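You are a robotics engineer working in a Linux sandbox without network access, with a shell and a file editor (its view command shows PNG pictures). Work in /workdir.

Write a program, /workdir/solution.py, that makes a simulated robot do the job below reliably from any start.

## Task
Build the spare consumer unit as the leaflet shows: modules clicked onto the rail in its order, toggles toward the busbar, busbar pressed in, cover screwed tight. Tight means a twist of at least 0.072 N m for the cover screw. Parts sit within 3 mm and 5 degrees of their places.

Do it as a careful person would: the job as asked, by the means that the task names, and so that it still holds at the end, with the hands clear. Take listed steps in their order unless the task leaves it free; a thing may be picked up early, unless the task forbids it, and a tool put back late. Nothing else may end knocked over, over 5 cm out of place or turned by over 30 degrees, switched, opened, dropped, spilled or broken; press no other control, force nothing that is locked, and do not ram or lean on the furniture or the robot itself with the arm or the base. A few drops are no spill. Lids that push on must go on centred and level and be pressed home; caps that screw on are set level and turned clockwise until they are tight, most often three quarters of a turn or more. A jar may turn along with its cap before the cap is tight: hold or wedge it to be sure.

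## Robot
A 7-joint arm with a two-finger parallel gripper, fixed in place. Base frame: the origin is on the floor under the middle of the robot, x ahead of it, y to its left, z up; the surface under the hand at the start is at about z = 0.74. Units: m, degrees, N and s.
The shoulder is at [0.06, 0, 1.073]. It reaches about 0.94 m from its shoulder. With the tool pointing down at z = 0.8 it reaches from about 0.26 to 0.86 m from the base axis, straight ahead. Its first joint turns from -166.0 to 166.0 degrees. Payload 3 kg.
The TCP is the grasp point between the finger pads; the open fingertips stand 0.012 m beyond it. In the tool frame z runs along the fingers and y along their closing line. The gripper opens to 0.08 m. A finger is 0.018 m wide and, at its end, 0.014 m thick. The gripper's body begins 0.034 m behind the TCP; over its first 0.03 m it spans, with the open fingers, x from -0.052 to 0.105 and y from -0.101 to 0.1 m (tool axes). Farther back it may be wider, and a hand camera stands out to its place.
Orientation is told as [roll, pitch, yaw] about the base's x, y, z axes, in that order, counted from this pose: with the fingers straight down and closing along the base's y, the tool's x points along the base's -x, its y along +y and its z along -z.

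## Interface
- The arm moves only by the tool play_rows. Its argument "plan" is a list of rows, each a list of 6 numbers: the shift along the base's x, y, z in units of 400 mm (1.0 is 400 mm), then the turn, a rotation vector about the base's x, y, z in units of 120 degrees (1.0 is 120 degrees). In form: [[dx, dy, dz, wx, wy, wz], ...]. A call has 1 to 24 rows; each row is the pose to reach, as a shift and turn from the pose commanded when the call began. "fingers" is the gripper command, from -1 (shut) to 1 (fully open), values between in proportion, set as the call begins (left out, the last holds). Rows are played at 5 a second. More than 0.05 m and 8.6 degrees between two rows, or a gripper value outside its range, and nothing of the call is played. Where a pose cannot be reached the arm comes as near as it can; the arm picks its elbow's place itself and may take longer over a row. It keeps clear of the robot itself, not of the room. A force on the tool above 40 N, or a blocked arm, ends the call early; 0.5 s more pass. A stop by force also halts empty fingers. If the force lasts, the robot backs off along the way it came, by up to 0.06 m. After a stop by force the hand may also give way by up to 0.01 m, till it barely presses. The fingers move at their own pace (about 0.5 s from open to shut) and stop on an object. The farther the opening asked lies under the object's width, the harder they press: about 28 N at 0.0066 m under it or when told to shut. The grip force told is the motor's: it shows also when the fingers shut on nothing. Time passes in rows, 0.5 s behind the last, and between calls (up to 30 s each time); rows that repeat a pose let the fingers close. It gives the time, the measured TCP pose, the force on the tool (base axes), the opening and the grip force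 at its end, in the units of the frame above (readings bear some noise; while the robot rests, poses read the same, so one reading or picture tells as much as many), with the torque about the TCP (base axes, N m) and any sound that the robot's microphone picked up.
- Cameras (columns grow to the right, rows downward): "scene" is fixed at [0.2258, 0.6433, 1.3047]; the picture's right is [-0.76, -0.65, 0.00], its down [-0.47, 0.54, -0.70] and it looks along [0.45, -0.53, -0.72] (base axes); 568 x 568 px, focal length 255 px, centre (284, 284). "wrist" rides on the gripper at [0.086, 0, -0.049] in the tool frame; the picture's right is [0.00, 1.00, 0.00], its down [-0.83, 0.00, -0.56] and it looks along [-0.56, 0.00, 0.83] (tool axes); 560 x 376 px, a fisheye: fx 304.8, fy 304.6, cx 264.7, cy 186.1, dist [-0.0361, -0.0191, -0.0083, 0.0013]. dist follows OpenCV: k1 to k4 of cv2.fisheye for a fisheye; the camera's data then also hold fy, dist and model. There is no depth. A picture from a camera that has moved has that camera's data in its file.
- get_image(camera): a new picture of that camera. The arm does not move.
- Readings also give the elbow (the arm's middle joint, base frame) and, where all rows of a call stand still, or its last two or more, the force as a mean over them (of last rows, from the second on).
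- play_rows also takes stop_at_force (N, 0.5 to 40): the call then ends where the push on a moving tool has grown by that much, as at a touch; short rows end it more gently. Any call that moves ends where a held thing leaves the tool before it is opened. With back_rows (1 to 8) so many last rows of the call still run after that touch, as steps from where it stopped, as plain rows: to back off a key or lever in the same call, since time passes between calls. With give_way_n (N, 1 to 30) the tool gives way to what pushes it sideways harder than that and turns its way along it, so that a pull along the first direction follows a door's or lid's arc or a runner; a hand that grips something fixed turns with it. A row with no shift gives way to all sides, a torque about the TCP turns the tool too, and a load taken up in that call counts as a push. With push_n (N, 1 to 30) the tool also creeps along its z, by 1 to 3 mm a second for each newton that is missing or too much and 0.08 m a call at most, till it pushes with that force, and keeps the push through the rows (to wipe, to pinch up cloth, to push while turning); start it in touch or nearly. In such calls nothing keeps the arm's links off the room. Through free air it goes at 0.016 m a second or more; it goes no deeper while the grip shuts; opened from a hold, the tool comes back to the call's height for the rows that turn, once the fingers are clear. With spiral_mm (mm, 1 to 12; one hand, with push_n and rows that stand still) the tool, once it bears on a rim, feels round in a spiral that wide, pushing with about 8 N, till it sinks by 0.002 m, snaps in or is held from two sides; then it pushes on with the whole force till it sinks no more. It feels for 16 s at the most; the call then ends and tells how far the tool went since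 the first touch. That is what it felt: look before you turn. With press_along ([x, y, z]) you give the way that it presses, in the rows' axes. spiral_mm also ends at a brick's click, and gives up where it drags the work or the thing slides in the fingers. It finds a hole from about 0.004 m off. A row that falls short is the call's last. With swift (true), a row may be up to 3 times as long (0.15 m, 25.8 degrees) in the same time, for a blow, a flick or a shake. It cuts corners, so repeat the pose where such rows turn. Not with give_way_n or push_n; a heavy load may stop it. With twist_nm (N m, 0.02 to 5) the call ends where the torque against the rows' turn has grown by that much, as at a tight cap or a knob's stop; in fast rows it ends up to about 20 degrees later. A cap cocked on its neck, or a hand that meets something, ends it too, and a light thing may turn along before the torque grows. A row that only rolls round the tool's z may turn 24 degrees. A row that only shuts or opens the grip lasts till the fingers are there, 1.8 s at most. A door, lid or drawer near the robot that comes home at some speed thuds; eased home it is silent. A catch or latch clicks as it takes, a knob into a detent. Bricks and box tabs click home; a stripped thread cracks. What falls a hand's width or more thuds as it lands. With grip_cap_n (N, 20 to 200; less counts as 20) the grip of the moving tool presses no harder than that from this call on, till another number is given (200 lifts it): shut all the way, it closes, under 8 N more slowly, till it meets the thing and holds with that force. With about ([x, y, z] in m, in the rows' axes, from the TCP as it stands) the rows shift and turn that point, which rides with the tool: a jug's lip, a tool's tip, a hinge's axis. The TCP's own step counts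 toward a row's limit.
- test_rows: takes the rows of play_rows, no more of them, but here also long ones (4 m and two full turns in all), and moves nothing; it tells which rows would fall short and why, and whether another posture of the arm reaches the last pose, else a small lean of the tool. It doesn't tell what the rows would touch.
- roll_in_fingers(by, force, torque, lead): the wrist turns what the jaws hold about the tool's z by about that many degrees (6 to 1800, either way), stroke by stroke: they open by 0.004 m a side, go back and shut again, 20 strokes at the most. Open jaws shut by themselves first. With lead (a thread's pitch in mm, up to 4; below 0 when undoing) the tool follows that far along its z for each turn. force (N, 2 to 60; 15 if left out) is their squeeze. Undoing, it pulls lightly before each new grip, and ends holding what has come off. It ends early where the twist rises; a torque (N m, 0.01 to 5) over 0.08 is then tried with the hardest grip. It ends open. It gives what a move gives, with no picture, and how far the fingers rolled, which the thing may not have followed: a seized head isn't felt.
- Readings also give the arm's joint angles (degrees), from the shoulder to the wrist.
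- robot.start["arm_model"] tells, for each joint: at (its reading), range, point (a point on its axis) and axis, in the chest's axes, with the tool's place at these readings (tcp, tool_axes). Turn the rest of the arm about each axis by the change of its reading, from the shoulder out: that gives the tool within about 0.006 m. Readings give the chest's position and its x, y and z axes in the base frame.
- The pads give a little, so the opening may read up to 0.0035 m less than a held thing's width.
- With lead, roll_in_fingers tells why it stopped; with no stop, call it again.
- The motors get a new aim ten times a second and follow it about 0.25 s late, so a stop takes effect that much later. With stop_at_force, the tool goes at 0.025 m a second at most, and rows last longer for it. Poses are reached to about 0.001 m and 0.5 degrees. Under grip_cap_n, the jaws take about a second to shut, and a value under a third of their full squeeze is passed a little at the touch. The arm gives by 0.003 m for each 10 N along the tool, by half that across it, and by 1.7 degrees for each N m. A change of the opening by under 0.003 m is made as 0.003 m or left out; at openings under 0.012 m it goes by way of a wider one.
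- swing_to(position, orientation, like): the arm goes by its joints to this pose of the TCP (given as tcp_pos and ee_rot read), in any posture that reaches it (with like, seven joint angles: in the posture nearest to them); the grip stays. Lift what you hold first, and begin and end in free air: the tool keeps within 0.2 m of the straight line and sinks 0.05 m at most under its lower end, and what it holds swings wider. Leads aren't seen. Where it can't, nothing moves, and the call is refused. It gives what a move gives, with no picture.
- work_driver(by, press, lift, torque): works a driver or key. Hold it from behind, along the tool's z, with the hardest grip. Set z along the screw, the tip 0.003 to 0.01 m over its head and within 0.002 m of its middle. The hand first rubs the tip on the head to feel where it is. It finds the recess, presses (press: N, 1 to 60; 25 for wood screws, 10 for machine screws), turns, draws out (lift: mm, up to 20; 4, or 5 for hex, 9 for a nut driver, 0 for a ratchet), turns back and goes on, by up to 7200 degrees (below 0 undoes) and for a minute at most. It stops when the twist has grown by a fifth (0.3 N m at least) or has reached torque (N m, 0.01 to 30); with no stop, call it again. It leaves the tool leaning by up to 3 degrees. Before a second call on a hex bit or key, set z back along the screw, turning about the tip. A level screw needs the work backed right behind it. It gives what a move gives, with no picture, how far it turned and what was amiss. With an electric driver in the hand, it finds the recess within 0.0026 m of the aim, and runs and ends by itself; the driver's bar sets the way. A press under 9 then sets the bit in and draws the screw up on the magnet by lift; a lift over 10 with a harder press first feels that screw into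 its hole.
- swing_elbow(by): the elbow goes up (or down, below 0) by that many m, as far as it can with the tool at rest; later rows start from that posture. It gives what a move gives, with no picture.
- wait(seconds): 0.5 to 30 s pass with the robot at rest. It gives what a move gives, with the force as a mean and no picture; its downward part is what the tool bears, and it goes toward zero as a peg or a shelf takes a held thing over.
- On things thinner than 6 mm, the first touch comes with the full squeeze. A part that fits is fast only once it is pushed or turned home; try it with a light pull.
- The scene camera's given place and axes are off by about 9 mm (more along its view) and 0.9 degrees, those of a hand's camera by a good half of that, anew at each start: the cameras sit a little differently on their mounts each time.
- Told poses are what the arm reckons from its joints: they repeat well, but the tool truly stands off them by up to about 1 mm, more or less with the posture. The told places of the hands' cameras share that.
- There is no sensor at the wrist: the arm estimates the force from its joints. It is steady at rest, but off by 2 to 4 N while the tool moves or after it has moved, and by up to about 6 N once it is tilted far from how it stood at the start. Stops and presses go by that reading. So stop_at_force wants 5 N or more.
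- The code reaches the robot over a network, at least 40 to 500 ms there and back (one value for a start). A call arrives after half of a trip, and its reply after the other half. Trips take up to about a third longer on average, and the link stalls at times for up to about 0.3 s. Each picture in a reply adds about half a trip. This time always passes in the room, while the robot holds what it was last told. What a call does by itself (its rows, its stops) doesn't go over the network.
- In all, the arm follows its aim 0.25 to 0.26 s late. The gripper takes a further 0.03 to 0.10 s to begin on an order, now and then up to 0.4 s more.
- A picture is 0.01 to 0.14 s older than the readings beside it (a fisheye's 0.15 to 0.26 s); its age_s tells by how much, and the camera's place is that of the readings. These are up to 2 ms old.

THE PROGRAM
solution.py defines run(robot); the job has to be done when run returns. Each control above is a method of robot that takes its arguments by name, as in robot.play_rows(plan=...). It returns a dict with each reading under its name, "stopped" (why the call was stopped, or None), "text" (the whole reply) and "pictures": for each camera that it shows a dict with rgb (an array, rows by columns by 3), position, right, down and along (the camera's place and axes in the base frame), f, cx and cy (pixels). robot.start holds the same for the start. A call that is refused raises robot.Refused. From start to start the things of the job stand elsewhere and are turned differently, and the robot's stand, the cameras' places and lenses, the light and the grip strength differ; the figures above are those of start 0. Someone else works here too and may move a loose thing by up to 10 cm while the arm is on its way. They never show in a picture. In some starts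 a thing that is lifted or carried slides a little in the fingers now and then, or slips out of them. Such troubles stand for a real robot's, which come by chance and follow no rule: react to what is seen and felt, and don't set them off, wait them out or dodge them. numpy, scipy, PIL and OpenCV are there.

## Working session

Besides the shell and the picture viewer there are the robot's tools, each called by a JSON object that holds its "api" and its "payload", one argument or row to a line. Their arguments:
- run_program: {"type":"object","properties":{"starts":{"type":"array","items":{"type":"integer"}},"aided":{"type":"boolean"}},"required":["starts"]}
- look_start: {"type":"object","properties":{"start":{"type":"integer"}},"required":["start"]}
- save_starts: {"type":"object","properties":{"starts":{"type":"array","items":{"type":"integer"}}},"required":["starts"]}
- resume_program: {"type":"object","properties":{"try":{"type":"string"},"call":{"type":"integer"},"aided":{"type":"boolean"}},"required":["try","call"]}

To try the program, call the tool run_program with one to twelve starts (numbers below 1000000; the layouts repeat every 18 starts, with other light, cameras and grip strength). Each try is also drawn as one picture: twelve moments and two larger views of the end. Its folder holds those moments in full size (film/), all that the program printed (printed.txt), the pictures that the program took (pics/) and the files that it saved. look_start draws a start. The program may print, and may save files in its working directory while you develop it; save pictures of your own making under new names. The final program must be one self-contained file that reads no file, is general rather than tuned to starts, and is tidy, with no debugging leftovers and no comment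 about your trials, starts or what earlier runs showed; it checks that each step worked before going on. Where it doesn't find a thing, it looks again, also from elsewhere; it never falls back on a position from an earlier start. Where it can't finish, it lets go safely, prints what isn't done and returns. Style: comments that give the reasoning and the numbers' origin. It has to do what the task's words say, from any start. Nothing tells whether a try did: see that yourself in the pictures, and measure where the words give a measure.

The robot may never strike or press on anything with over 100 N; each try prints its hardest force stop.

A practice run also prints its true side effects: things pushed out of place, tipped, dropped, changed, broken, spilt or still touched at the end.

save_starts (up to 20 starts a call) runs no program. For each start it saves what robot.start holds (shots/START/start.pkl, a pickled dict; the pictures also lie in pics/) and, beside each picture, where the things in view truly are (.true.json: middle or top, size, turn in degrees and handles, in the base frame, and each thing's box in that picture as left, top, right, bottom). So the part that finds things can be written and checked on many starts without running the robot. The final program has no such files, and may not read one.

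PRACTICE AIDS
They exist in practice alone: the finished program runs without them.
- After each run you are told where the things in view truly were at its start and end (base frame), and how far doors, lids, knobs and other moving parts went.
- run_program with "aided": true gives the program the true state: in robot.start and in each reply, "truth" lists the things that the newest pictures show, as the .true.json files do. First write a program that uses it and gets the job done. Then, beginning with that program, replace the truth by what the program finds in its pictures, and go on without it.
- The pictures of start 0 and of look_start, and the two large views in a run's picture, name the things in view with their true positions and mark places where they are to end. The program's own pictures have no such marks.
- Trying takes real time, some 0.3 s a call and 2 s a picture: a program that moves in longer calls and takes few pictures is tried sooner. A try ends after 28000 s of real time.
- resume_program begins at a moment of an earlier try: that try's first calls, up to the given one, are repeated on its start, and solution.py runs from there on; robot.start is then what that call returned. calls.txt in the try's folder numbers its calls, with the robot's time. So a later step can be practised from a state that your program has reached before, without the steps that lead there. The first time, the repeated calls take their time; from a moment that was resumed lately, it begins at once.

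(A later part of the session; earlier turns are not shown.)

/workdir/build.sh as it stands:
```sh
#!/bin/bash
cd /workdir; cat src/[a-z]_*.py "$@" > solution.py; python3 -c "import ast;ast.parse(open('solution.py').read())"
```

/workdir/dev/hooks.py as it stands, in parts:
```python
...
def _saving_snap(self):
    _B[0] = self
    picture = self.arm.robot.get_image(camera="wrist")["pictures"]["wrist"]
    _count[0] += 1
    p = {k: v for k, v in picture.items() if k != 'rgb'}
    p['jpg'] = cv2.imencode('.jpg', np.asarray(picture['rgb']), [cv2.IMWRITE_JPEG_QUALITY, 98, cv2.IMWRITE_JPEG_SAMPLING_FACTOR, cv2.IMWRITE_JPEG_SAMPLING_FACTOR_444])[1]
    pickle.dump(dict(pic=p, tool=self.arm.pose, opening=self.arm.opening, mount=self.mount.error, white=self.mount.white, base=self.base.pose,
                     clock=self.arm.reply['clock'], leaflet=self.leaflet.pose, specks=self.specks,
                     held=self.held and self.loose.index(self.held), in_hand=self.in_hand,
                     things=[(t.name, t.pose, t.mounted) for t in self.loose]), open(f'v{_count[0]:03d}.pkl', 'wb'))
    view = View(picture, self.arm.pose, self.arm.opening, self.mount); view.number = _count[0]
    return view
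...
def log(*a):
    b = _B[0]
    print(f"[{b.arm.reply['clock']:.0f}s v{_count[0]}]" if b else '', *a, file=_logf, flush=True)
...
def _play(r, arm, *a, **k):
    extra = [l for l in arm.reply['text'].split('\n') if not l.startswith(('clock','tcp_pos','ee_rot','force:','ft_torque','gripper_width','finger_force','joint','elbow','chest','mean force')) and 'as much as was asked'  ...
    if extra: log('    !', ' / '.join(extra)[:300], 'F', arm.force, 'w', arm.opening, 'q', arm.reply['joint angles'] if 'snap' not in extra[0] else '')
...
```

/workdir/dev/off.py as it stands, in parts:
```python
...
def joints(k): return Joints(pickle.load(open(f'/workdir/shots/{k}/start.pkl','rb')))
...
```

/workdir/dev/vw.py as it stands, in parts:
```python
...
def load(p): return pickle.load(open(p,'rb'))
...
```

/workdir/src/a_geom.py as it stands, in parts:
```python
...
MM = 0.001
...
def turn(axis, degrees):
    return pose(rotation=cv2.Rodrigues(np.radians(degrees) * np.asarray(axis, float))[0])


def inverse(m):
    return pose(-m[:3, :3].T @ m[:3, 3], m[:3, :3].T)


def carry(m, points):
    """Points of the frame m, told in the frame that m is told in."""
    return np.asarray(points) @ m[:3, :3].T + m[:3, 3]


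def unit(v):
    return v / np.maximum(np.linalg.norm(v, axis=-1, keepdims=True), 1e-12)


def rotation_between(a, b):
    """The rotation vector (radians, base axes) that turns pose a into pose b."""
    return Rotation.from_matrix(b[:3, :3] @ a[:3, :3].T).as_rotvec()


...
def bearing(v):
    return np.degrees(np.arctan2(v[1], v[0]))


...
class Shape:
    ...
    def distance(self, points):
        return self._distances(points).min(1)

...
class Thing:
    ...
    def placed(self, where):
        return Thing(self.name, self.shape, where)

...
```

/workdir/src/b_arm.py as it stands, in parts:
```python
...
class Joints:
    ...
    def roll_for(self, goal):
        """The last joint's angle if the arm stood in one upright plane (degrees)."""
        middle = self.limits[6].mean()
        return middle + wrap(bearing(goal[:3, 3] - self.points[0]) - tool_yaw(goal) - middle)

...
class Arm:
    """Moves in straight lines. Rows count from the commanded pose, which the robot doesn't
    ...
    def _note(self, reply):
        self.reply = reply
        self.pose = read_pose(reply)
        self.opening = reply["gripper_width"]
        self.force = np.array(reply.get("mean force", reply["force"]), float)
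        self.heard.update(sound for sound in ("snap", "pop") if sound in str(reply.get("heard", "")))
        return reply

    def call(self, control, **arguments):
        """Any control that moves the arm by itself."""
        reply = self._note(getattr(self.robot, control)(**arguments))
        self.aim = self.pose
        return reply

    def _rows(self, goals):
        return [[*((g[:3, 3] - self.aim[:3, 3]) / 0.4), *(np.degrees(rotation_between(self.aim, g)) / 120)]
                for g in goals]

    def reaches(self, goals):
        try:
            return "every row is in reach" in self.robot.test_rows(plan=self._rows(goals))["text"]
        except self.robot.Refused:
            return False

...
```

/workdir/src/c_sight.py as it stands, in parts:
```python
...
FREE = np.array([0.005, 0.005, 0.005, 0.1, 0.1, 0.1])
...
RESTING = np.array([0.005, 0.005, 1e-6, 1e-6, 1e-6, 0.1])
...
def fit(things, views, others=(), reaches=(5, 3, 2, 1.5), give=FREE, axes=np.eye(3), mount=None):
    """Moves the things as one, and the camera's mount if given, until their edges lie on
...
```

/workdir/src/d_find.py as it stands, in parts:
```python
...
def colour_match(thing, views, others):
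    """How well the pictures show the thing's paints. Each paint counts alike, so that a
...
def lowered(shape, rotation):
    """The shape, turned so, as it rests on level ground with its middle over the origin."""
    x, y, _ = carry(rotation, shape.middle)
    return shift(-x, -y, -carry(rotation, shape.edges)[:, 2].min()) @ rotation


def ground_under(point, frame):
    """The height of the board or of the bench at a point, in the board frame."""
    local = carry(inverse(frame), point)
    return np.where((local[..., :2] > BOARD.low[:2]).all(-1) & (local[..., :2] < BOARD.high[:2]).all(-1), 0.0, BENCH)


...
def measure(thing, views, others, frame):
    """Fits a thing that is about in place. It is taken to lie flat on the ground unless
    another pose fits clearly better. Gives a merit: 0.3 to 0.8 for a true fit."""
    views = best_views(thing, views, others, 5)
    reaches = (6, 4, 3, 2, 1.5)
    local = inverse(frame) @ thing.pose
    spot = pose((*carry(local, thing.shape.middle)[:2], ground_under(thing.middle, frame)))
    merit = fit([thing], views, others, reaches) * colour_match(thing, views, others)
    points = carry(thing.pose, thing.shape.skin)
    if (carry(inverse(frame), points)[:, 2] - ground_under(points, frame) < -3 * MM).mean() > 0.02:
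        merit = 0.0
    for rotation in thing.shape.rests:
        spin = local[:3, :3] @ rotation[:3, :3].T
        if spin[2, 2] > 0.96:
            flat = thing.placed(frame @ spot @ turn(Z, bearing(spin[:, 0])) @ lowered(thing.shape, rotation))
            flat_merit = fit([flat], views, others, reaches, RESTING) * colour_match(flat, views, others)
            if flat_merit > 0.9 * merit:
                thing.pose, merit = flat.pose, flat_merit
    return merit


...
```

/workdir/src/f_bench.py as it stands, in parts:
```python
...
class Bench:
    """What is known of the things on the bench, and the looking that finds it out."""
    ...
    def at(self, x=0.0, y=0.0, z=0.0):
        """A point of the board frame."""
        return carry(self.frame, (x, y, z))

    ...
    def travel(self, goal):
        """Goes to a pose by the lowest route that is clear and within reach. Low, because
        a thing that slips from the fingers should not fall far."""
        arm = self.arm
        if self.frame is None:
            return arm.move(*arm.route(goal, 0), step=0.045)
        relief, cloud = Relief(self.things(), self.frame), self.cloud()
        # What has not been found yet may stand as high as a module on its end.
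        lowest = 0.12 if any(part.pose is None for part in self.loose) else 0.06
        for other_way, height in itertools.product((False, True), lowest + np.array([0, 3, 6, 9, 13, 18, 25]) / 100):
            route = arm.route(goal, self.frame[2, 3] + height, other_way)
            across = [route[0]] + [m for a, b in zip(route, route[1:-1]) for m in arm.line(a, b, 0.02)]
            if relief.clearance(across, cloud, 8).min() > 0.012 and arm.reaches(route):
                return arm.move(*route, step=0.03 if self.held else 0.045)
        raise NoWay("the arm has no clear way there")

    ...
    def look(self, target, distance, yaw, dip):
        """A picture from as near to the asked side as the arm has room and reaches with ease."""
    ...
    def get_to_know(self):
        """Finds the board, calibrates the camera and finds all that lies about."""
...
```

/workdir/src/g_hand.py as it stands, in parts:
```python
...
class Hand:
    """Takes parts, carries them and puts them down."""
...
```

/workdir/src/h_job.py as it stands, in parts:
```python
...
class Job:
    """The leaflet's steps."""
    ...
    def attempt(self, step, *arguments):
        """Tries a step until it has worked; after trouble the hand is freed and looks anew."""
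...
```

```bash
cd /workdir; grep -v -E "find |sighting|measure|    test|feel False|take True" runs/012_start11/log.txt | cut -c1-210 | grep -v -E "inspect 0.[5-9][0-9]* slid (0|1\.[0-4])" | awk -F'[][s ]' '$2<420 || $2>900' | head -120
```

```text
[26s v7] travel TROUBLE the arm has no clear way there
[26s v7] travel TROUBLE the arm has no clear way there
[85s v19] mount [ 3.7  0.1  5.1  2.1  1.1 -4.3] base [0.3875 0.5285 0.7528] 45.03 leaflet (128.6,-48.3,-7.0) up[-0.5, 0.0, 0.87] yaw2.3 specks [[-171.0, 39.0, 4.0], [-147.0, 417.0, 4.0], [-7.0, 416.0, 4.0], [-2
[118s v20] move main switch (76.7,254.3,17.7) up[-0.0, -1.0, -0.0] yaw171.9 (74.2,237.0,27.5) y82 p-0 -> (-70.0,-480.0,5.7) up[-0.0, -1.0, 0.0] yaw-180.0 (-70.0,-497.4,15.5) y90 p-0 w45 cost 9.7 
[152s v23]   feel True (-69.6,-442.4,5.8) up[0.0, -1.0, -0.01] yaw-179.9 F [-0.4  1.8  2. ]
[161s v24] move main switch (-69.6,-480.1,5.6) up[0.0, -1.0, -0.01] yaw-179.9 (-69.6,-503.6,5.5) y-90 p45 -> (-70.0,-480.0,25.7) up[0.0, 0.0, 1.0] yaw0.0 (-70.0,-480.0,49.2) y90 p-45 w45 cost 4.7 
[188s v27] inspect 0.77 slid 1.5 [-0.1  1.3 -0.8] [ 0.  -0.2  0.2]
[193s v27]   feel True (-69.9,-479.4,-11.5) up[0.0, -0.0, 1.0] yaw-0.0 F [1.7 0.7 3.2]
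[202s v28] move main switch (-70.1,-479.2,26.1) up[0.0, -0.0, 1.0] yaw-0.0 (-70.2,-477.1,46.9) y-90 p-0 -> (-0.0,-81.0,44.1) up[0.0, 0.0, 1.0] yaw0.0 (-0.0,-79.0,64.9) y-90 p0 w45 cost 0.0 FINAL
[233s v31]   feel True (0.1,-80.2,7.7) up[0.0, 0.0, 1.0] yaw-0.0 F [ 0.5  0.1 -0.2]
[239s v31]     ! heard: snap F [ 0.5 -1.4 18.3] w 0.0446 q 
[240s v31]   press True (0.4,-80.6,6.4) up[0.0, 0.0, 1.0] yaw-0.0 F [0.5 0.7 1.5]
[243s v31] MOUNTED main switch
[249s v32] move yellow breaker (-115.0,245.1,37.6) up[0.0, 0.0, 1.0] yaw0.1 (-115.0,247.1,58.4) y90 p-0 -> (-110.0,150.0,37.7) up[0.0, 0.0, 1.0] yaw0.0 (-110.0,152.0,58.4) y90 p-0 w45 cost 3.2 
[260s v33] move yellow breaker (-115.0,245.1,37.6) up[0.0, 0.0, 1.0] yaw0.1 (-115.0,247.1,58.4) y90 p-0 -> (-110.0,150.0,37.7) up[0.0, 0.0, 1.0] yaw0.0 (-110.0,152.0,58.4) y90 p-0 w45 cost 3.2 
[292s v36]   feel True (-110.2,150.5,-0.0) up[-0.0, 0.0, 1.0] yaw-0.3 F [0.6 1.7 1.6]
[299s v37] move safety switch (-12.8,293.0,17.7) up[0.0, -1.0, 0.0] yaw-62.6 (-11.9,288.9,34.5) y117 p0 -> (-130.0,-480.0,5.7) up[-0.0, -1.0, 0.0] yaw-180.0 (-134.0,-478.9,22.5) y-0 p-0 w63 cost 11.5 
[341s v43] freed
[346s v44] move safety switch (-1.7,298.8,17.7) up[0.0, -1.0, 0.0] yaw-62.8 (-0.8,294.7,34.5) y-63 p20 -> (40.0,-500.0,5.7) up[-0.0, -1.0, 0.0] yaw150.0 (37.1,-497.1,22.5) y150 p20 w63 cost 10.9 
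[386s v50] freed
[391s v51] move safety switch (-2.6,301.0,17.7) up[0.0, -1.0, 0.0] yaw-61.3 (-1.6,297.0,34.5) y-61 p-0 -> (40.0,-500.0,5.7) up[-0.0, -1.0, 0.0] yaw150.0 (37.1,-497.1,22.5) y150 p0 w63 cost 11.6 
[413s v53] travel TROUBLE the arm has no clear way there
[413s v53] mount_module TROUBLE the arm has no clear way there
[910s v77]   press False (9.7,-80.5,86.5) y90 p-0 F [0.4 2.2 1.4]
[911s v77] MOUNTED blue breaker
[915s v78] move blue breaker (-114.9,385.1,37.6) up[0.0, 0.0, 1.0] yaw0.1 (-114.9,387.1,58.4) y90 p-0 -> (-0.0,36.0,44.1) up[0.0, 0.0, 1.0] yaw0.0 (0.0,38.0,64.9) y90 p-0 w45 cost 0.0 FINAL
[947s v81]   feel True (0.3,36.6,7.7) up[0.0, -0.0, 1.0] yaw-0.2 F [2.3 0.9 1. ]
[952s v81]     ! heard: snap, pop F [ 3.  -1.3 16.8] w 0.0446 q 
[953s v81]     ! heard: snap F [2.6 2.3 0.6] w 0.0446 q 
[953s v81]   press True (0.9,36.1,6.6) up[-0.0, 0.0, 1.0] yaw-0.2 F [2.6 2.3 0.6]
[962s v81]   feel True (9.5,36.4,86.2) y90 p-0 F [-0.4  1.2  2.5]
[972s v81]   press False (9.3,36.4,86.2) y90 p-0 F [-0.2  1.1  2.4]
[980s v81]   feel True (9.9,18.1,86.3) y90 p-0 F [1.1 1.1 2.5]
[989s v81]   press False (9.9,18.1,86.3) y90 p-0 F [0.7 1.4 2. ]
[997s v81]   feel True (9.9,0.0,86.2) y90 p0 F [-0.6  1.3  2.2]
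[1006s v81]   press False (9.9,0.1,86.1) y90 p0 F [0.  1.2 2.2]
[1014s v81]   feel True (9.7,-17.9,86.3) y90 p-0 F [-0.9  1.5  1. ]
[1023s v81]   press False (9.7,-17.9,86.2) y90 p0 F [-0.3  1.1  0.9]
[1031s v81]   feel True (9.3,-45.3,86.3) y90 p-0 F [0.5 1.9 1.5]
[1041s v81]   press False (9.3,-45.1,86.3) y90 p-0 F [0.8 2.7 0.4]
[1050s v81]   feel True (9.7,-80.6,86.3) y90 p-0 F [-0.2  1.4  1.5]
[1059s v81]   press False (9.7,-80.6,86.3) y90 p-0 F [-0.1  1.4  1.5]
[1060s v81] MOUNTED blue breaker
[1064s v82] move yellow breaker (-110.1,150.3,37.6) up[-0.0, -0.0, 1.0] yaw-0.9 (-110.1,152.3,58.4) y89 p0 -> (-0.0,54.0,44.1) up[0.0, 0.0, 1.0] yaw0.0 (-0.0,56.0,64.9) y90 p-0 w45 cost 0.0 FINAL
[1095s v85]   feel True (0.7,54.8,7.6) up[-0.0, -0.01, 1.0] yaw-0.0 F [-0.3  1.5  1.5]
[1101s v85]     ! heard: snap, pop F [ 1.   1.1 19. ] w 0.0446 q 
[1102s v85]     ! heard: snap F [1.8 2.5 0.7] w 0.0446 q 
[1102s v85]   press True (1.0,54.5,6.5) up[-0.0, -0.0, 1.0] yaw-0.0 F [1.8 2.5 0.7]
[1112s v85]   feel True (10.0,54.6,86.4) y90 p-0 F [0.6 1.3 1.9]
[1122s v85]   press False (10.0,54.6,86.4) y90 p-0 F [0.7 1.2 1.6]
[1130s v85]   feel True (9.8,36.3,86.2) y90 p-0 F [ 0.6 -0.7  1. ]
[1141s v85]   press False (9.8,36.3,86.2) y90 p-0 F [ 0.5 -0.2  1.8]
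[1149s v85]   feel True (10.0,18.0,86.1) y90 p-0 F [0.4 1.1 1.5]
[1158s v85]   press False (10.2,18.0,86.2) y90 p-0 F [0.4 1.6 2.3]
[1166s v85]   feel True (10.0,-0.1,86.1) y90 p0 F [0.4 1.  1.1]
[1176s v85]   press False (9.9,0.1,86.2) y90 p0 F [0.1 1.  1.6]
[1184s v85]   feel True (9.8,-17.7,86.1) y90 p0 F [0.5 2.4 1.3]
[1194s v85]   press False (9.4,-18.1,86.4) y90 p-0 F [1.  4.  1.6]
[1202s v85]   feel True (9.8,-44.7,86.3) y90 p0 F [0.1 1.5 0.1]
[1212s v85]   press False (10.0,-44.7,86.3) y90 p-0 F [-0.4  1.9  0.2]
[1220s v85]   feel True (9.7,-80.5,86.3) y90 p-0 F [-0.1  0.7  1.5]
[1229s v85]   press False (9.8,-80.4,86.3) y90 p-0 F [0.2 1.2 1.8]
[1230s v85] MOUNTED yellow breaker
[1234s v86] move yellow breaker (15.3,390.2,37.6) up[0.0, 0.0, 1.0] yaw0.1 (15.3,392.2,60.0) y90 p-12 -> (0.0,72.0,44.2) up[0.0, 0.0, 1.0] yaw0.0 (-0.0,74.0,66.5) y90 p-12 w45 cost 0.5 FINAL
[1266s v89]   feel True (1.2,73.3,8.1) up[-0.0, 0.0, 1.0] yaw-0.1 F [1.1 1.8 0.4]
[1270s v89]     ! heard: snap F [ 1.4 -1.9 17.9] w 0.0446 q 
[1271s v89]   press True (1.6,72.7,6.6) up[0.0, 0.01, 1.0] yaw-0.0 F [1.4 4.5 1. ]
[1274s v89] MOUNTED yellow breaker
[1278s v90] move blank module (-114.9,340.1,34.0) up[-0.0, 0.0, 1.0] yaw0.0 (-114.9,342.1,58.4) y90 p-0 -> (-0.0,90.0,40.5) up[0.0, 0.0, 1.0] yaw0.0 (-0.0,92.0,64.9) y90 p-0 w45 cost 0.0 FINAL
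[1308s v93]   feel True (1.2,90.8,7.6) up[0.0, -0.0, 1.0] yaw0.2 F [0.  2.6 1. ]
[1314s v93]     ! heard: snap F [ 1.5  0.1 19.1] w 0.0446 q 
[1315s v93]   press True (1.6,90.6,6.6) up[-0.0, 0.0, 1.0] yaw0.2 F [3.3 1.9 0.7]
[1318s v93] MOUNTED blank module
[1326s v95] move busbar (-209.1,-103.2,-7.8) up[-1.0, 0.0, 0.0] yaw-59.4 (-228.1,-62.1,1.0) y121 p0 -> (-30.0,210.0,4.2) up[-1.0, -0.0, 0.0] yaw-120.0 (-3.6,246.7,13.0) y60 p-0 w17 cost 13.5 
[1335s v96] take False w 0.0266
[1335s v96] move busbar (-210.5,-103.5,1.3) up[-0.97, 0.12, -0.22] yaw-61.2 (-224.0,-110.1,6.8) y29 p-13 -> (-150.0,140.0,4.2) up[-1.0, -0.0, 0.0] yaw-120.0 (-161.6,146.7,13.0) y-30 p-0 w28 cost 10.4 
[1348s v97]   feel True (-224.0,-109.7,14.7) y29 p-12 F [-0.7 -0.2  0.8]
[1348s v97] take TROUBLE the fingers met something on their way to the busbar
[1348s v97] mount_busbar TROUBLE the fingers met something on their way to the busbar
[1351s v97] freed
[1354s v98] move busbar (-210.5,-103.3,1.7) up[-0.97, 0.12, -0.2] yaw-61.0 (-212.5,-103.3,10.3) y-60 p-7 -> (-130.0,-480.0,-7.8) up[-1.0, 0.0, 0.0] yaw0.0 (-130.0,-480.0,1.0) y-0 p-0 w26 cost 11.1 
[1380s v101]   feel True (-128.7,-467.4,-7.4) up[-1.0, 0.0, -0.0] yaw0.2 F [0.2 0.7 1.6]
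[1386s v102] move busbar (-129.2,-481.2,-6.8) up[-0.98, 0.02, 0.2] yaw0.5 (-129.4,-493.2,7.1) y-90 p39 -> (-35.5,9.0,54.7) up[0.0, 0.0, 1.0] yaw0.0 (-46.8,9.0,69.2) y0 p-40 w28 cost 4.1 FINAL
[1393s v103] take False w 0.0403
[1393s v103] move busbar (-129.5,-480.6,-7.8) up[-1.0, 0.0, 0.0] yaw0.3 (-129.5,-495.1,3.8) y-90 p45 -> (-35.5,9.0,54.7) up[0.0, 0.0, 1.0] yaw0.0 (-47.1,9.0,69.1) y0 p-45 w28 cost 4.5 FINAL
[1397s v104] take False w 0.0403
[1397s v104] move busbar (-129.3,-480.7,-6.7) up[-0.99, 0.01, 0.12] yaw0.2 (-129.3,-493.7,6.3) y-90 p43 -> (-35.5,9.0,54.7) up[0.0, 0.0, 1.0] yaw0.0 (-46.8,9.0,69.2) y0 p-40 w28 cost 4.3 FINAL
[1419s v107] inspect 0.81 slid 1.9 [ 2.9 -0.2  0.5] [-0.  -8.1 -0.2]
[1427s v107]   feel True (-36.8,9.4,46.1) up[-0.0, 0.0, 1.0] yaw0.1 F [-1.6 -1.2  2.1]
[1437s v107]   feel True (-34.3,9.7,80.9) y-0 p0 F [0.2 1.1 1.4]
[1442s v107]     ! heard: snap F [-1.9 -3.7 20.3] w 0.0 q 
[1444s v107]   press True (-35.2,9.2,79.7) y-0 p-0 F [0.7 1.9 0. ]
[1445s v107] MOUNTED busbar
[1451s v109] move cover (9.8,-288.0,25.7) up[0.0, 0.0, 1.0] yaw-180.0 (-36.2,-288.0,52.5) y-90 p-0 -> (0.0,0.0,61.0) up[0.0, 0.0, 1.0] yaw0.0 (46.0,0.0,87.8) y90 p-0 w11 cost 0.0 FINAL
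[1487s v113]   feel True (1.0,0.5,36.2) up[-0.01, 0.0, 1.0] yaw-0.1 F [-0.6  2.8 -0.4]
[1495s v113]   press False (1.3,0.4,35.7) up[0.0, 0.0, 1.0] yaw-0.0 F [-0.6  5.  -0.2]
[1498s v113] MOUNTED cover
```

View /workdir/runs/012_start11/film.png

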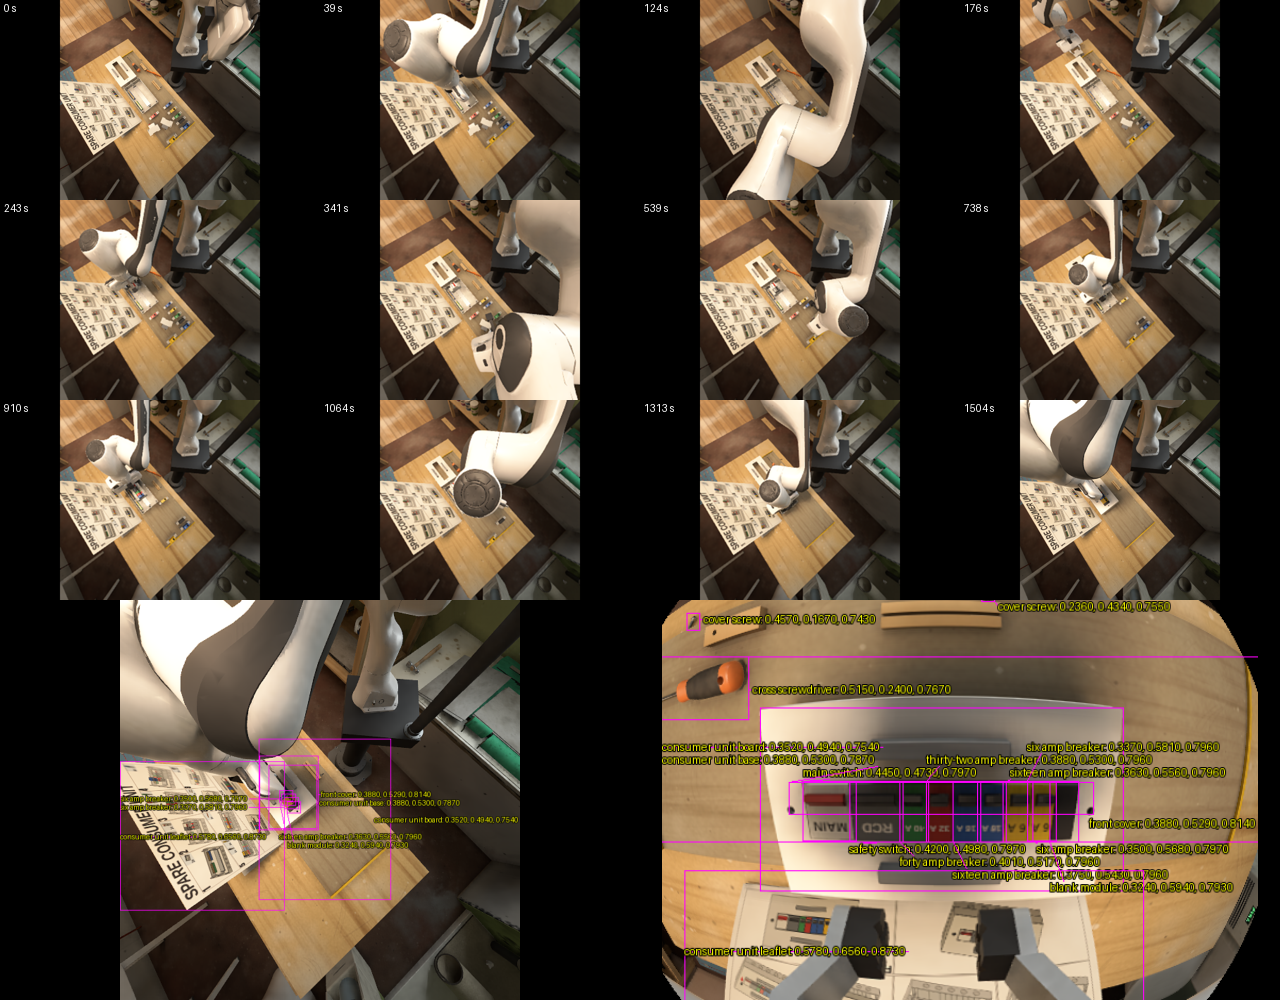

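```bash
cd /workdir; grep -v -E "find |    test" runs/012_start11/log.txt | cut -c1-250 | awk -F'[][s ]' '($2>295 && $2<600)' | head -90
```

```text
[299s v37]   measure red breaker 1 0.25 (15.1,190.1,37.6) up[0.0, -0.0, 1.0] yaw-0.2
[299s v37] move safety switch (-12.8,293.0,17.7) up[0.0, -1.0, 0.0] yaw-62.6 (-11.9,288.9,34.5) y117 p0 -> (-130.0,-480.0,5.7) up[-0.0, -1.0, 0.0] yaw-180.0 (-134.0,-478.9,22.5) y-0 p-0 w63 cost 11.5 
[309s v38]   measure safety switch 2 0.74 (-13.0,293.1,17.7) up[0.0, -1.0, 0.0] yaw-62.6
[314s v38]   feel False (-12.6,289.7,34.4) y117 p0 F [-0.6  1.3  1.9]
[318s v39]   sighting 0.87 [-0.3  0.8  0.1] [ 0.3 -0.1 -0.3]
[320s v39] take True w 0.0626
[322s v39]     ! stopped in row 4: the held thing left the tool; the commanded pose is now the measured one F [1.6 2.2 0.5] w 0.0 q [62.3, 43.1, 22.9, 83.4, -18.6, 57.5, -69.2]
[322s v39] move TROUBLE stopped in row 4: the held thing left the tool; the commanded pose is now the measured one
[322s v39] travel TROUBLE stopped in row 4: the held thing left the tool; the commanded pose is now the measured one
[322s v39] mount_module TROUBLE stopped in row 4: the held thing left the tool; the commanded pose is now the measured one
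[341s v43] freed
[346s v44] move safety switch (-1.7,298.8,17.7) up[0.0, -1.0, 0.0] yaw-62.8 (-0.8,294.7,34.5) y-63 p20 -> (40.0,-500.0,5.7) up[-0.0, -1.0, 0.0] yaw150.0 (37.1,-497.1,22.5) y150 p20 w63 cost 10.9 
[358s v45]   measure safety switch 2 0.73 (-1.4,298.7,17.7) up[-0.0, -1.0, 0.0] yaw-62.7
[362s v45]   feel False (-0.5,294.1,34.3) y-63 p20 F [2.4 1.1 1.2]
[367s v46]   sighting 0.85 [ 1.6 -0.6  0.7] [ 0.6  0.1 -3.2]
[368s v46]     ! stopped in row 4: the held thing left the tool; the commanded pose is now the measured one F [ 0.3  0.6 -0.1] w 0.0 q [75.5, 53.4, 2.4, 75.8, 23.1, 51.3, 80.1]
[368s v46] move TROUBLE stopped in row 4: the held thing left the tool; the commanded pose is now the measured one
[368s v46] take TROUBLE stopped in row 4: the held thing left the tool; the commanded pose is now the measured one
[368s v46] mount_module TROUBLE stopped in row 4: the held thing left the tool; the commanded pose is now the measured one
[386s v50] freed
[391s v51] move safety switch (-2.6,301.0,17.7) up[0.0, -1.0, 0.0] yaw-61.3 (-1.6,297.0,34.5) y-61 p-0 -> (40.0,-500.0,5.7) up[-0.0, -1.0, 0.0] yaw150.0 (37.1,-497.1,22.5) y150 p0 w63 cost 11.6 
[402s v52]   measure safety switch 2 0.75 (-2.4,301.1,17.7) up[0.0, -1.0, 0.0] yaw-61.2
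[406s v52]   feel False (-1.7,297.4,33.8) y-61 p0 F [1.1 1.2 0.8]
[411s v53]   sighting 0.77 [-0.2 -0.4 -0. ] [-0.5 -0.2 -0.2]
[413s v53] take True w 0.0626
[413s v53] travel TROUBLE the arm has no clear way there
[413s v53] mount_module TROUBLE the arm has no clear way there
[433s v53]   feel True (-190.1,-577.7,6.1) up[-0.0, -1.0, 0.0] yaw0.2 F [-0.2  1.7 -0.2]
[438s v53] freed
[441s v54] move safety switch (-190.3,-540.1,6.1) up[-0.0, -1.0, 0.0] yaw0.2 (-190.3,-517.2,15.9) y90 p35 -> (-190.0,-540.0,25.7) up[0.0, 0.0, 1.0] yaw30.0 (-185.1,-548.4,48.5) y120 p-55 w45 cost 4.9 
[453s v55]   measure safety switch 2 0.72 (-190.7,-540.0,5.7) up[-0.0, -1.0, 0.0] yaw0.6
[456s v55]   feel False (-190.4,-516.9,15.6) y91 p35 F [-0.5  1.5  1.8]
[461s v56]   sighting 0.74 [-0.2  0.6 -0. ] [ 0.2 -0.5 -0.1]
[463s v56] take True w 0.045
[467s v57]   sighting 0.75 [-0.5  0.8 -0.3] [-0.1 -0.1 -0.2]
[467s v57] inspect 0.75 slid 0.6 [-0.  0. -0.] [0. 0. 0.]
[472s v57]   feel True (-189.6,-539.7,-12.8) up[-0.0, 0.0, 1.0] yaw30.3 F [2.8 1.9 2.6]
[483s v58] move safety switch (-189.6,-539.8,24.9) up[-0.0, 0.0, 1.0] yaw30.3 (-190.6,-538.1,45.6) y120 p-0 -> (-0.0,-45.0,44.2) up[0.0, 0.0, 1.0] yaw0.0 (-0.0,-43.0,64.9) y90 p-0 w45 cost 0.0 FINAL
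[492s v59]   measure safety switch 2 0.59 (-190.5,-539.5,25.6) up[0.0, -0.0, 1.0] yaw30.3
[497s v59]   feel False (-191.2,-538.1,46.3) y120 p-0 F [0.1 1.3 1.3]
[501s v60]   sighting 0.62 [-0.6  0.8  0.4] [0.1 0.4 0.1]
[503s v60] take True w 0.045
[510s v61]   sighting 0.6 [-1.1  0.3  0.9] [-0.2  0.6 -0.2]
[510s v61] inspect 0.6 slid 0.9 [0. 0. 0.] [0. 0. 0.]
[515s v61]   feel False (0.2,-41.0,20.1) up[-0.0, -0.01, 1.0] yaw0.3 F [ 0.3  1.1 -1.6]
[521s v61]   feel True (0.9,-44.6,8.0) up[-0.0, -0.0, 1.0] yaw0.4 F [0.8 0.7 0.3]
[526s v61]     ! heard: snap F [-0.5 -4.1 17.8] w 0.045 q 
[527s v61]   press True (0.5,-44.9,6.9) up[0.0, -0.0, 1.0] yaw0.3 F [1.1 0.8 0.5]
[530s v61] MOUNTED safety switch
[533s v62] move green breaker (-114.9,295.0,37.6) up[0.0, -0.0, 1.0] yaw-0.1 (-114.9,297.0,58.4) y90 p0 -> (-0.0,-18.0,44.1) up[0.0, 0.0, 1.0] yaw0.0 (-0.0,-16.0,64.9) y90 p-0 w45 cost 0.0 FINAL
[539s v63]   measure green breaker 2 0.67 (-114.9,295.1,37.6) up[-0.0, -0.0, 1.0] yaw0.0
[543s v63]   feel False (-115.4,297.4,58.2) y90 p0 F [0.5 1.4 1.3]
[548s v64]   sighting 0.72 [-0.1  0.7 -0. ] [ 0.4  0.  -0.1]
[550s v64] take True w 0.0446
[554s v65]   sighting 0.73 [-0.4  0.7  0. ] [ 0.4 -0.   0. ]
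[554s v65] inspect 0.73 slid 0.4 [0. 0. 0.] [0. 0. 0.]
[559s v65]   feel False (0.5,-14.4,20.7) up[-0.0, 0.0, 1.0] yaw-0.1 F [ 0.4  1.8 -0.6]
[565s v65]   feel True (0.4,-17.3,7.3) up[-0.0, 0.0, 1.0] yaw-0.1 F [0.  0.7 2.2]
[569s v65]     ! heard: snap F [-0.6 -2.6 17.2] w 0.0446 q 
[570s v65]   press True (0.2,-17.6,6.2) up[-0.0, 0.0, 1.0] yaw-0.1 F [2.5 2.3 0.4]
[574s v65] MOUNTED green breaker
[578s v66] move red breaker (15.2,190.1,37.6) up[0.0, -0.0, 1.0] yaw-0.1 (15.2,192.1,58.4) y90 p0 -> (0.0,0.0,44.1) up[0.0, 0.0, 1.0] yaw0.0 (0.0,2.0,64.9) y90 p-0 w45 cost 0.0 FINAL
[584s v67]   measure red breaker 2 0.6 (15.0,190.1,37.7) up[0.0, -0.0, 1.0] yaw-0.1
[588s v67]   feel False (15.0,192.5,58.4) y90 p-0 F [0.  1.6 0.9]
[593s v68]   sighting 0.7 [-1.6  0.6  0.3] [-0.3  0.5  0.2]
[595s v68] take True w 0.0446
[598s v69]   sighting 0.73 [-1.9  0.4  0.2] [-0.4  0.5 -0.1]
[598s v69] inspect 0.73 slid 0.5 [0. 0. 0.] [0. 0. 0.]
```

```bash
cd /workdir; python3 - <<'E'
import pickle,numpy as np
s=pickle.load(open('shots/3/start.pkl','rb')); print(s['arm_model']['range'])
E
head -c 900 runs/012_start3/calls.txt; echo; grep -v "^\[33s" runs/012_start3/log.txt | cut -c1-300 | awk 'NR<4 || NR%7==0' | head; grep -c . runs/012_start3/log.txt;  grep -v "^\[42s" runs/012_start6/log.txt | cut -c1-300 | awk 'NR<3 || NR%7==0' | head
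```

```text
[[-164.0, 164.0], [-99.0, 99.0], [-164.0, 164.0], [6.0, 174.0], [-164.0, 164.0], [-33.0, 179.0], [-209.0, 119.0]]
1 2.3 s play_rows
2 2.5 s get_image
3 3.1 s test_rows
4 6.8 s play_rows
5 7.0 s get_image
6 7.5 s test_rows
7 9.7 s play_rows
8 9.9 s get_image
9 10.4 s test_rows
10 13.5 s play_rows
11 13.7 s get_image
12 14.2 s test_rows
13 16.6 s play_rows
14 16.8 s get_image
15 17.3 s test_rows
16 19.6 s play_rows
17 19.8 s get_image
18 20.3 s test_rows
19 23.4 s play_rows
20 23.6 s get_image
21 24.1 s test_rows
22 24.2 s test_rows
23 24.4 s test_rows
24 24.6 s test_rows
25 24.8 s test_rows
26 24.9 s test_rows
27 25.1 s test_rows
28 25.4 s test_rows
29 25.6 s test_rows
30 25.7 s test_rows
31 25.9 s test_rows
32 26.1 s test_rows
33 26.4 s test_rows
34 26.6 s test_rows
35 26.8 s test_rows
36 26.9 s test_rows
37 27.3 s test_rows
38 27.5 s test_rows
39 27.7 s test_rows
40 27.8 s test_rows
41 28.0 s test_rows
42 28.2 s test_rows
43 33.1 s play_rows
44 33.3 s get_image
45 33.9 s test_rows
46 34.1 s test_ro
[23s v7]     test (-18.3,33.5,172.4) y-60 p4 would fall short: row 11, 12, 13 (row 11: joint 2, 7 at its end (1 is at the shoulder); short by 0.001 m and 43.0 degrees; another posture of the arm reaches the last pose) [-2.0, 11.0, 26.0, 131.0, -48.0, 33.0, -88.0]
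[23s v7]     test (-18.3,33.5,172.4) y-60 p4 would fall short: row 11, 12, 13 (row 11: joint 2, 7 at its end (1 is at the shoulder); short by 0.001 m and 43.0 degrees; another posture of the arm reaches the last pose) [-2.0, 11.0, 26.0, 131.0, -48.0, 33.0, -88.0]
[23s v7]     test (-18.3,33.5,172.4) y-60 p4 would fall short: row 11, 12, 13 (row 11: joint 2, 7 at its end (1 is at the shoulder); short by 0.001 m and 43.0 degrees; another posture of the arm reaches the last pose) [-2.0, 11.0, 26.0, 131.0, -48.0, 33.0, -88.0]
[23s v7]     test (-18.3,33.5,172.4) y-60 p4 would fall short: row 11, 12, 13 (row 11: joint 2, 7 at its end (1 is at the shoulder); short by 0.0 m and 41.0 degrees; another posture of the arm reaches the last pose) [-2.0, 11.0, 26.0, 131.0, -48.0, 33.0, -88.0]
[23s v7]     test (-18.3,33.5,172.4) y-60 p4 would fall short: row 9, 10 (row 9: joint 2, 7 at its end (1 is at the shoulder); short by 0.005 m and 22.0 degrees; another posture of the arm reaches the last pose) [-2.0, 11.0, 26.0, 131.0, -48.0, 33.0, -88.0]
[23s v7]     test (0.9,38.1,172.4) y-90 p4 would fall short: row 11, 12, 13, 14 (row 11: joint 2, 7 at its end (1 is at the shoulder); short by 0.001 m and 51.0 degrees; another posture of the arm reaches the last pose) [-2.0, 11.0, 26.0, 131.0, -48.0, 33.0, -88.0]
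83
[32s v9]     test (-18.9,33.4,172.3) y-60 p4 would fall short: row 11, 12, 13 (row 11: joint 7 at its end (1 is at the shoulder); short by 0.0 m and 48.0 degrees; another posture of the arm reaches the last pose) [-4.0, 10.0, -23.0, 133.0, -34.0, 25.0, -102.0]
[32s v9]     test (-18.9,33.4,172.3) y-60 p4 would fall short: row 11, 12, 13 (row 11: joint 7 at its end (1 is at the shoulder); short by 0.0 m and 48.0 degrees; another posture of the arm reaches the last pose) [-4.0, 10.0, -23.0, 133.0, -34.0, 25.0, -102.0]
[32s v9]     test (-18.9,33.4,172.3) y-60 p4 would fall short: row 11, 12, 13 (row 11: joint 2, 7 at its end (1 is at the shoulder); short by 0.001 m and 47.0 degrees; another posture of the arm reaches the last pose) [-4.0, 10.0, -23.0, 133.0, -34.0, 25.0, -102.0]
[32s v9]     test (-18.9,33.4,172.3) y-60 p4 would fall short: row 8, 9, 10 (row 8: joint 2, 7 at its end (1 is at the shoulder); short by 0.002 m and 8.0 degrees; another posture of the arm reaches the last pose) [-4.0, 10.0, -23.0, 133.0, -34.0, 25.0, -102.0]
[32s v9]     test (0.3,38.4,172.3) y-90 p4 would fall short: row 11, 12, 13, 14 (row 11: joint 2, 7 at its end (1 is at the shoulder); short by 0.001 m and 55.0 degrees; another posture of the arm reaches the last pose) [-4.0, 10.0, -23.0, 133.0, -34.0, 25.0, -102.0]
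```

```bash
cd /workdir; grep "    test" runs/012_start11/log.txt | cut -c1-330 | awk -F'[][s ]' '($2>100)' | awk '{k=$1 $4 $5 $6} k!=p{print} {p=k}' | head -20;  grep -v -E "find |    test" runs/012_start11/log.txt | cut -c1-250 | awk -F'[][s ]' '($2>1320 && $2<1510)' | head -70
```

```text
[413s v53]     test (37.2,-497.2,51.5) y150 p0 would fall short: row 11, 12, 13 (row 11: joint 7 at its end (1 is at the shoulder); short by 0.011 m and 53.0 degrees; another posture of the arm reaches the last pose) [85.0, 54.0, -6.0, 73.0, 6.0, 53.0, 94.0]
[1326s v95] move busbar (-209.1,-103.2,-7.8) up[-1.0, 0.0, 0.0] yaw-59.4 (-228.1,-62.1,1.0) y121 p0 -> (-30.0,210.0,4.2) up[-1.0, -0.0, 0.0] yaw-120.0 (-3.6,246.7,13.0) y60 p-0 w17 cost 13.5 
[1335s v96]   measure busbar 2 0.78 (-210.5,-103.5,1.3) up[-0.97, 0.12, -0.22] yaw-61.2
[1335s v96] take False w 0.0266
[1335s v96] move busbar (-210.5,-103.5,1.3) up[-0.97, 0.12, -0.22] yaw-61.2 (-224.0,-110.1,6.8) y29 p-13 -> (-150.0,140.0,4.2) up[-1.0, -0.0, 0.0] yaw-120.0 (-161.6,146.7,13.0) y-30 p-0 w28 cost 10.4 
[1343s v97]   measure busbar 2 0.7 (-210.5,-103.3,1.7) up[-0.97, 0.12, -0.2] yaw-61.0
[1348s v97]   feel True (-224.0,-109.7,14.7) y29 p-12 F [-0.7 -0.2  0.8]
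[1348s v97] take TROUBLE the fingers met something on their way to the busbar
[1348s v97] mount_busbar TROUBLE the fingers met something on their way to the busbar
[1351s v97] freed
[1354s v98]   measure screwdriver 1 0.29 (-117.5,-292.6,14.6) up[0.0, 1.0, 0.05] yaw179.3
[1354s v98] move busbar (-210.5,-103.3,1.7) up[-0.97, 0.12, -0.2] yaw-61.0 (-212.5,-103.3,10.3) y-60 p-7 -> (-130.0,-480.0,-7.8) up[-1.0, 0.0, 0.0] yaw0.0 (-130.0,-480.0,1.0) y-0 p-0 w26 cost 11.1 
[1360s v99]   measure busbar 2 0.71 (-210.1,-103.2,1.3) up[-0.96, 0.12, -0.24] yaw-61.2
[1364s v99]   feel False (-212.0,-103.2,9.8) y-60 p-7 F [-0.9  1.5  0.1]
[1369s v100]   sighting 0.81 [-0.1 -0.4 -0.2] [-0.7  0.  -0. ]
[1371s v100] take True w 0.0252
[1376s v101]   sighting 0.83 [ 0.4  0.2 -0.2] [ 0.2  0.1 -0.1]
[1376s v101] inspect 0.83 slid 0.8 [-0.  0. -0.] [0. 0. 0.]
[1380s v101]   feel True (-128.7,-467.4,-7.4) up[-1.0, 0.0, -0.0] yaw0.2 F [0.2 0.7 1.6]
[1386s v102] move busbar (-129.2,-481.2,-6.8) up[-0.98, 0.02, 0.2] yaw0.5 (-129.4,-493.2,7.1) y-90 p39 -> (-35.5,9.0,54.7) up[0.0, 0.0, 1.0] yaw0.0 (-46.8,9.0,69.2) y0 p-40 w28 cost 4.1 FINAL
[1393s v103]   measure busbar 2 0.66 (-129.5,-480.6,-7.8) up[-1.0, 0.0, 0.0] yaw0.3
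[1393s v103] take False w 0.0403
[1393s v103] move busbar (-129.5,-480.6,-7.8) up[-1.0, 0.0, 0.0] yaw0.3 (-129.5,-495.1,3.8) y-90 p45 -> (-35.5,9.0,54.7) up[0.0, 0.0, 1.0] yaw0.0 (-47.1,9.0,69.1) y0 p-45 w28 cost 4.5 FINAL
[1397s v104]   measure busbar 2 0.68 (-129.3,-480.7,-6.7) up[-0.99, 0.01, 0.12] yaw0.2
[1397s v104] take False w 0.0403
[1397s v104] move busbar (-129.3,-480.7,-6.7) up[-0.99, 0.01, 0.12] yaw0.2 (-129.3,-493.7,6.3) y-90 p43 -> (-35.5,9.0,54.7) up[0.0, 0.0, 1.0] yaw0.0 (-46.8,9.0,69.2) y0 p-40 w28 cost 4.3 FINAL
[1402s v105]   measure busbar 2 0.7 (-129.6,-480.8,-6.3) up[-0.99, 0.0, 0.14] yaw0.3
[1406s v105]   feel False (-129.2,-493.7,6.3) y-90 p42 F [1.8 1.6 1.7]
[1411s v106]   sighting 0.64 [-3.7 -0.3  1.4] [-0.   8.6  0.2]
[1413s v106] take True w 0.0266
[1419s v107]   sighting 0.81 [-0.9 -0.5  1.3] [-0.1  0.5  0.1]
[1419s v107] inspect 0.81 slid 1.9 [ 2.9 -0.2  0.5] [-0.  -8.1 -0.2]
[1427s v107]   feel True (-36.8,9.4,46.1) up[-0.0, 0.0, 1.0] yaw0.1 F [-1.6 -1.2  2.1]
[1437s v107]   feel True (-34.3,9.7,80.9) y-0 p0 F [0.2 1.1 1.4]
[1442s v107]     ! heard: snap F [-1.9 -3.7 20.3] w 0.0 q 
[1444s v107]   press True (-35.2,9.2,79.7) y-0 p-0 F [0.7 1.9 0. ]
[1445s v107] MOUNTED busbar
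[1451s v109] move cover (9.8,-288.0,25.7) up[0.0, 0.0, 1.0] yaw-180.0 (-36.2,-288.0,52.5) y-90 p-0 -> (0.0,0.0,61.0) up[0.0, 0.0, 1.0] yaw0.0 (46.0,0.0,87.8) y90 p-0 w11 cost 0.0 FINAL
[1457s v110]   measure cover 2 0.81 (10.7,-287.6,25.7) up[-0.0, -0.0, 1.0] yaw180.0
[1462s v110]   feel False (-34.7,-286.9,52.2) y-90 p-0 F [ 0.2  2.  -0.2]
[1466s v111]   sighting 0.87 [-1.  -0.5  0. ] [-0.4  0.1  0.1]
[1468s v111] take True w 0.0115
[1476s v112]   sighting 0.8 [-0.4  0.3  0.4] [-0.4  0.2  0. ]
[1476s v112] inspect 0.8 slid 1.3 [0. 0. 0.] [0. 0. 0.]
[1481s v112]   feel False (0.9,0.1,45.5) up[-0.0, 0.0, 1.0] yaw0.1 F [-0.1  1.4 -2. ]
[1487s v113]   feel True (1.0,0.5,36.2) up[-0.01, 0.0, 1.0] yaw-0.1 F [-0.6  2.8 -0.4]
[1495s v113]   press False (1.3,0.4,35.7) up[0.0, 0.0, 1.0] yaw-0.0 F [-0.6  5.  -0.2]
[1498s v113] MOUNTED cover
```

```bash
cd /workdir; python3 - <<'E'
def sub(p, a, b):
    s=open(p).read(); assert s.count(a)==1, (p, s.count(a), a); open(p,'w').write(s.replace(a,b))
sub('src/b_arm.py','''        self.heard.update(sound for sound in ("snap", "pop") if sound in str(reply.get("heard", "")))
        return reply
''','''        self.listen(reply)
        return reply

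    def listen(self, reply):
        self.heard.update({sound: str(reply.get("heard", "")).count(sound) for sound in ("snap", "pop")})
        return reply

    @property
    def catches(self):
        """How many push fits hold: each snaps as it takes and pops as it lets go."""
        return self.heard["snap"] - self.heard["pop"]
''')
sub('src/b_arm.py','''        return [[*((g[:3, 3] - self.aim[:3, 3]) / 0.4), *(np.degrees(rotation_between(self.aim, g)) / 120)]
                for g in goals]
''','''        rows, last = [], np.zeros(3)
        for goal in goals:  # a turn that has passed 180 degrees goes on the same way
            near = rotation_between(self.aim, goal)
            last = min(near, near - 2 * np.pi * unit(near), key=lambda v: np.linalg.norm(v - last))
            rows.append([*((goal[:3, 3] - self.aim[:3, 3]) / 0.4), *(np.degrees(last) / 120)])
        return rows
''')
sub('src/b_arm.py','''self.robot.test_rows(plan=self._rows(goals))["text"]''','''self.listen(self.robot.test_rows(plan=self._rows(goals)))["text"]''')
sub('src/f_bench.py','''        for other_way, height in itertools.product((False, True), lowest + np.array([0, 3, 6, 9, 13, 18, 25]) / 100):
''','''        # Only a goal near the gap in the last joint's range may be reached from either side.
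        ways = (False, True)[:1 + (abs(arm.joints.roll_for(goal) - arm.joints.limits[6].mean()) > 150)]
        if abs(arm.reply["joint angles"][2]) > 50:  # the elbow has swung out
            arm.call("swing_elbow", by=0.3)
        for other_way, height in itertools.product(ways, lowest + np.array([0, 3, 6, 9, 13, 18, 25]) / 100):
''')
sub('src/f_bench.py','''        picture = self.arm.robot.get_image(camera="wrist")["pictures"]["wrist"]''','''        picture = self.arm.listen(self.arm.robot.get_image(camera="wrist"))["pictures"]["wrist"]''')
sub('dev/hooks.py','''    picture = self.arm.robot.get_image(camera="wrist")["pictures"]["wrist"]''','''    r = self.arm.listen(self.arm.robot.get_image(camera="wrist")); picture = r["pictures"]["wrist"]
    if r.get('heard'): log('heard in get_image', r['heard'])''')
sub('dev/hooks.py',"""and 'as much as was asked' not in l]""","""and 'as much as was asked' not in l and not l.startswith('stops so far')]""")
sub('src/d_find.py','''    merit = fit([thing], views, others, reaches) * colour_match(thing, views, others)
    points = carry(thing.pose, thing.shape.skin)
    if (carry(inverse(frame), points)[:, 2] - ground_under(points, frame) < -3 * MM).mean() > 0.02:
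        merit = 0.0
    for rotation in thing.shape.rests:
        spin = local[:3, :3] @ rotation[:3, :3].T
        if spin[2, 2] > 0.96:
            flat = thing.placed(frame @ spot @ turn(Z, bearing(spin[:, 0])) @ lowered(thing.shape, rotation))
            flat_merit = fit([flat], views, others, reaches, RESTING) * colour_match(flat, views, others)
            if flat_merit > 0.9 * merit:
                thing.pose, merit = flat.pose, flat_merit
    return merit
''','''
    def weigh(trial, give):
        share = fit([trial], views, others, reaches, give)
        points = carry(trial.pose, trial.shape.skin)
        sunk = carry(inverse(frame), points)[:, 2] - ground_under(points, frame) < -3 * MM
        return share * colour_match(trial, views, others) * (sunk.mean() < 0.02)

    merit = weigh(thing, FREE)
    for rotation in thing.shape.rests:
        spin = local[:3, :3] @ rotation[:3, :3].T
        if spin[2, 2] > 0.94:
            flat = thing.placed(frame @ spot @ turn(Z, bearing(spin[:, 0])) @ lowered(thing.shape, rotation))
            flat_merit = weigh(flat, RESTING)
            points = carry(flat.pose, flat.shape.skin)
            nothing_to_lean_on = np.ptp(ground_under(points, frame)) == 0 and all(
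                o.shape.distance(carry(inverse(o.pose), points[points[:, 2] > points[:, 2].min() + 2 * MM])).min() > 1.5 * MM
                for o in others if np.linalg.norm(o.middle - flat.middle) < o.shape.radius + flat.shape.radius)
            if flat_merit > (0.6 if nothing_to_lean_on else 0.9) * merit:
                thing.pose, merit = flat.pose, flat_merit
    return merit
''')
E
cat > dev/t7.py <<'E'


def run(robot):
    import os
    k = int(os.getcwd().split('start')[-1].split('/')[0]) if 'start' in os.getcwd() else -1
    print(os.getcwd())
    arm = Arm(robot); b = Bench(arm); hand = Hand(b); job = Job(hand)
    try:
        b.get_to_know()
        log('specks', [np.round(carry(inverse(b.frame), s)*1e3).tolist() for s in b.specks])
        holder = [b.at(-0.1698, y, 0.018) for y in (-0.233, -0.1872)]
        inholder = [s for s in b.specks if min(np.linalg.norm(s - h) for h in holder) < 0.008]
        if inholder:
            job.attempt(job.mount_cover); log('MOUNTED cover')
        for s in holder if inholder else b.specks[:5]:
            for yaw, dip in ((0, 80), (70, 60)):
                try:
                    b.look(s, 0.14, bearing(s) + yaw, dip); log('speck', np.round(carry(inverse(b.frame), s)*1e3).tolist())
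                except NoWay: pass
        b.look(b.at(-0.1, -0.2), .25, b.heading, 70)
    except Trouble as e:
        print('TROUBLE', e)
E
./build.sh dev/hooks.py dev/t7.py
```

```text
(no output)
```

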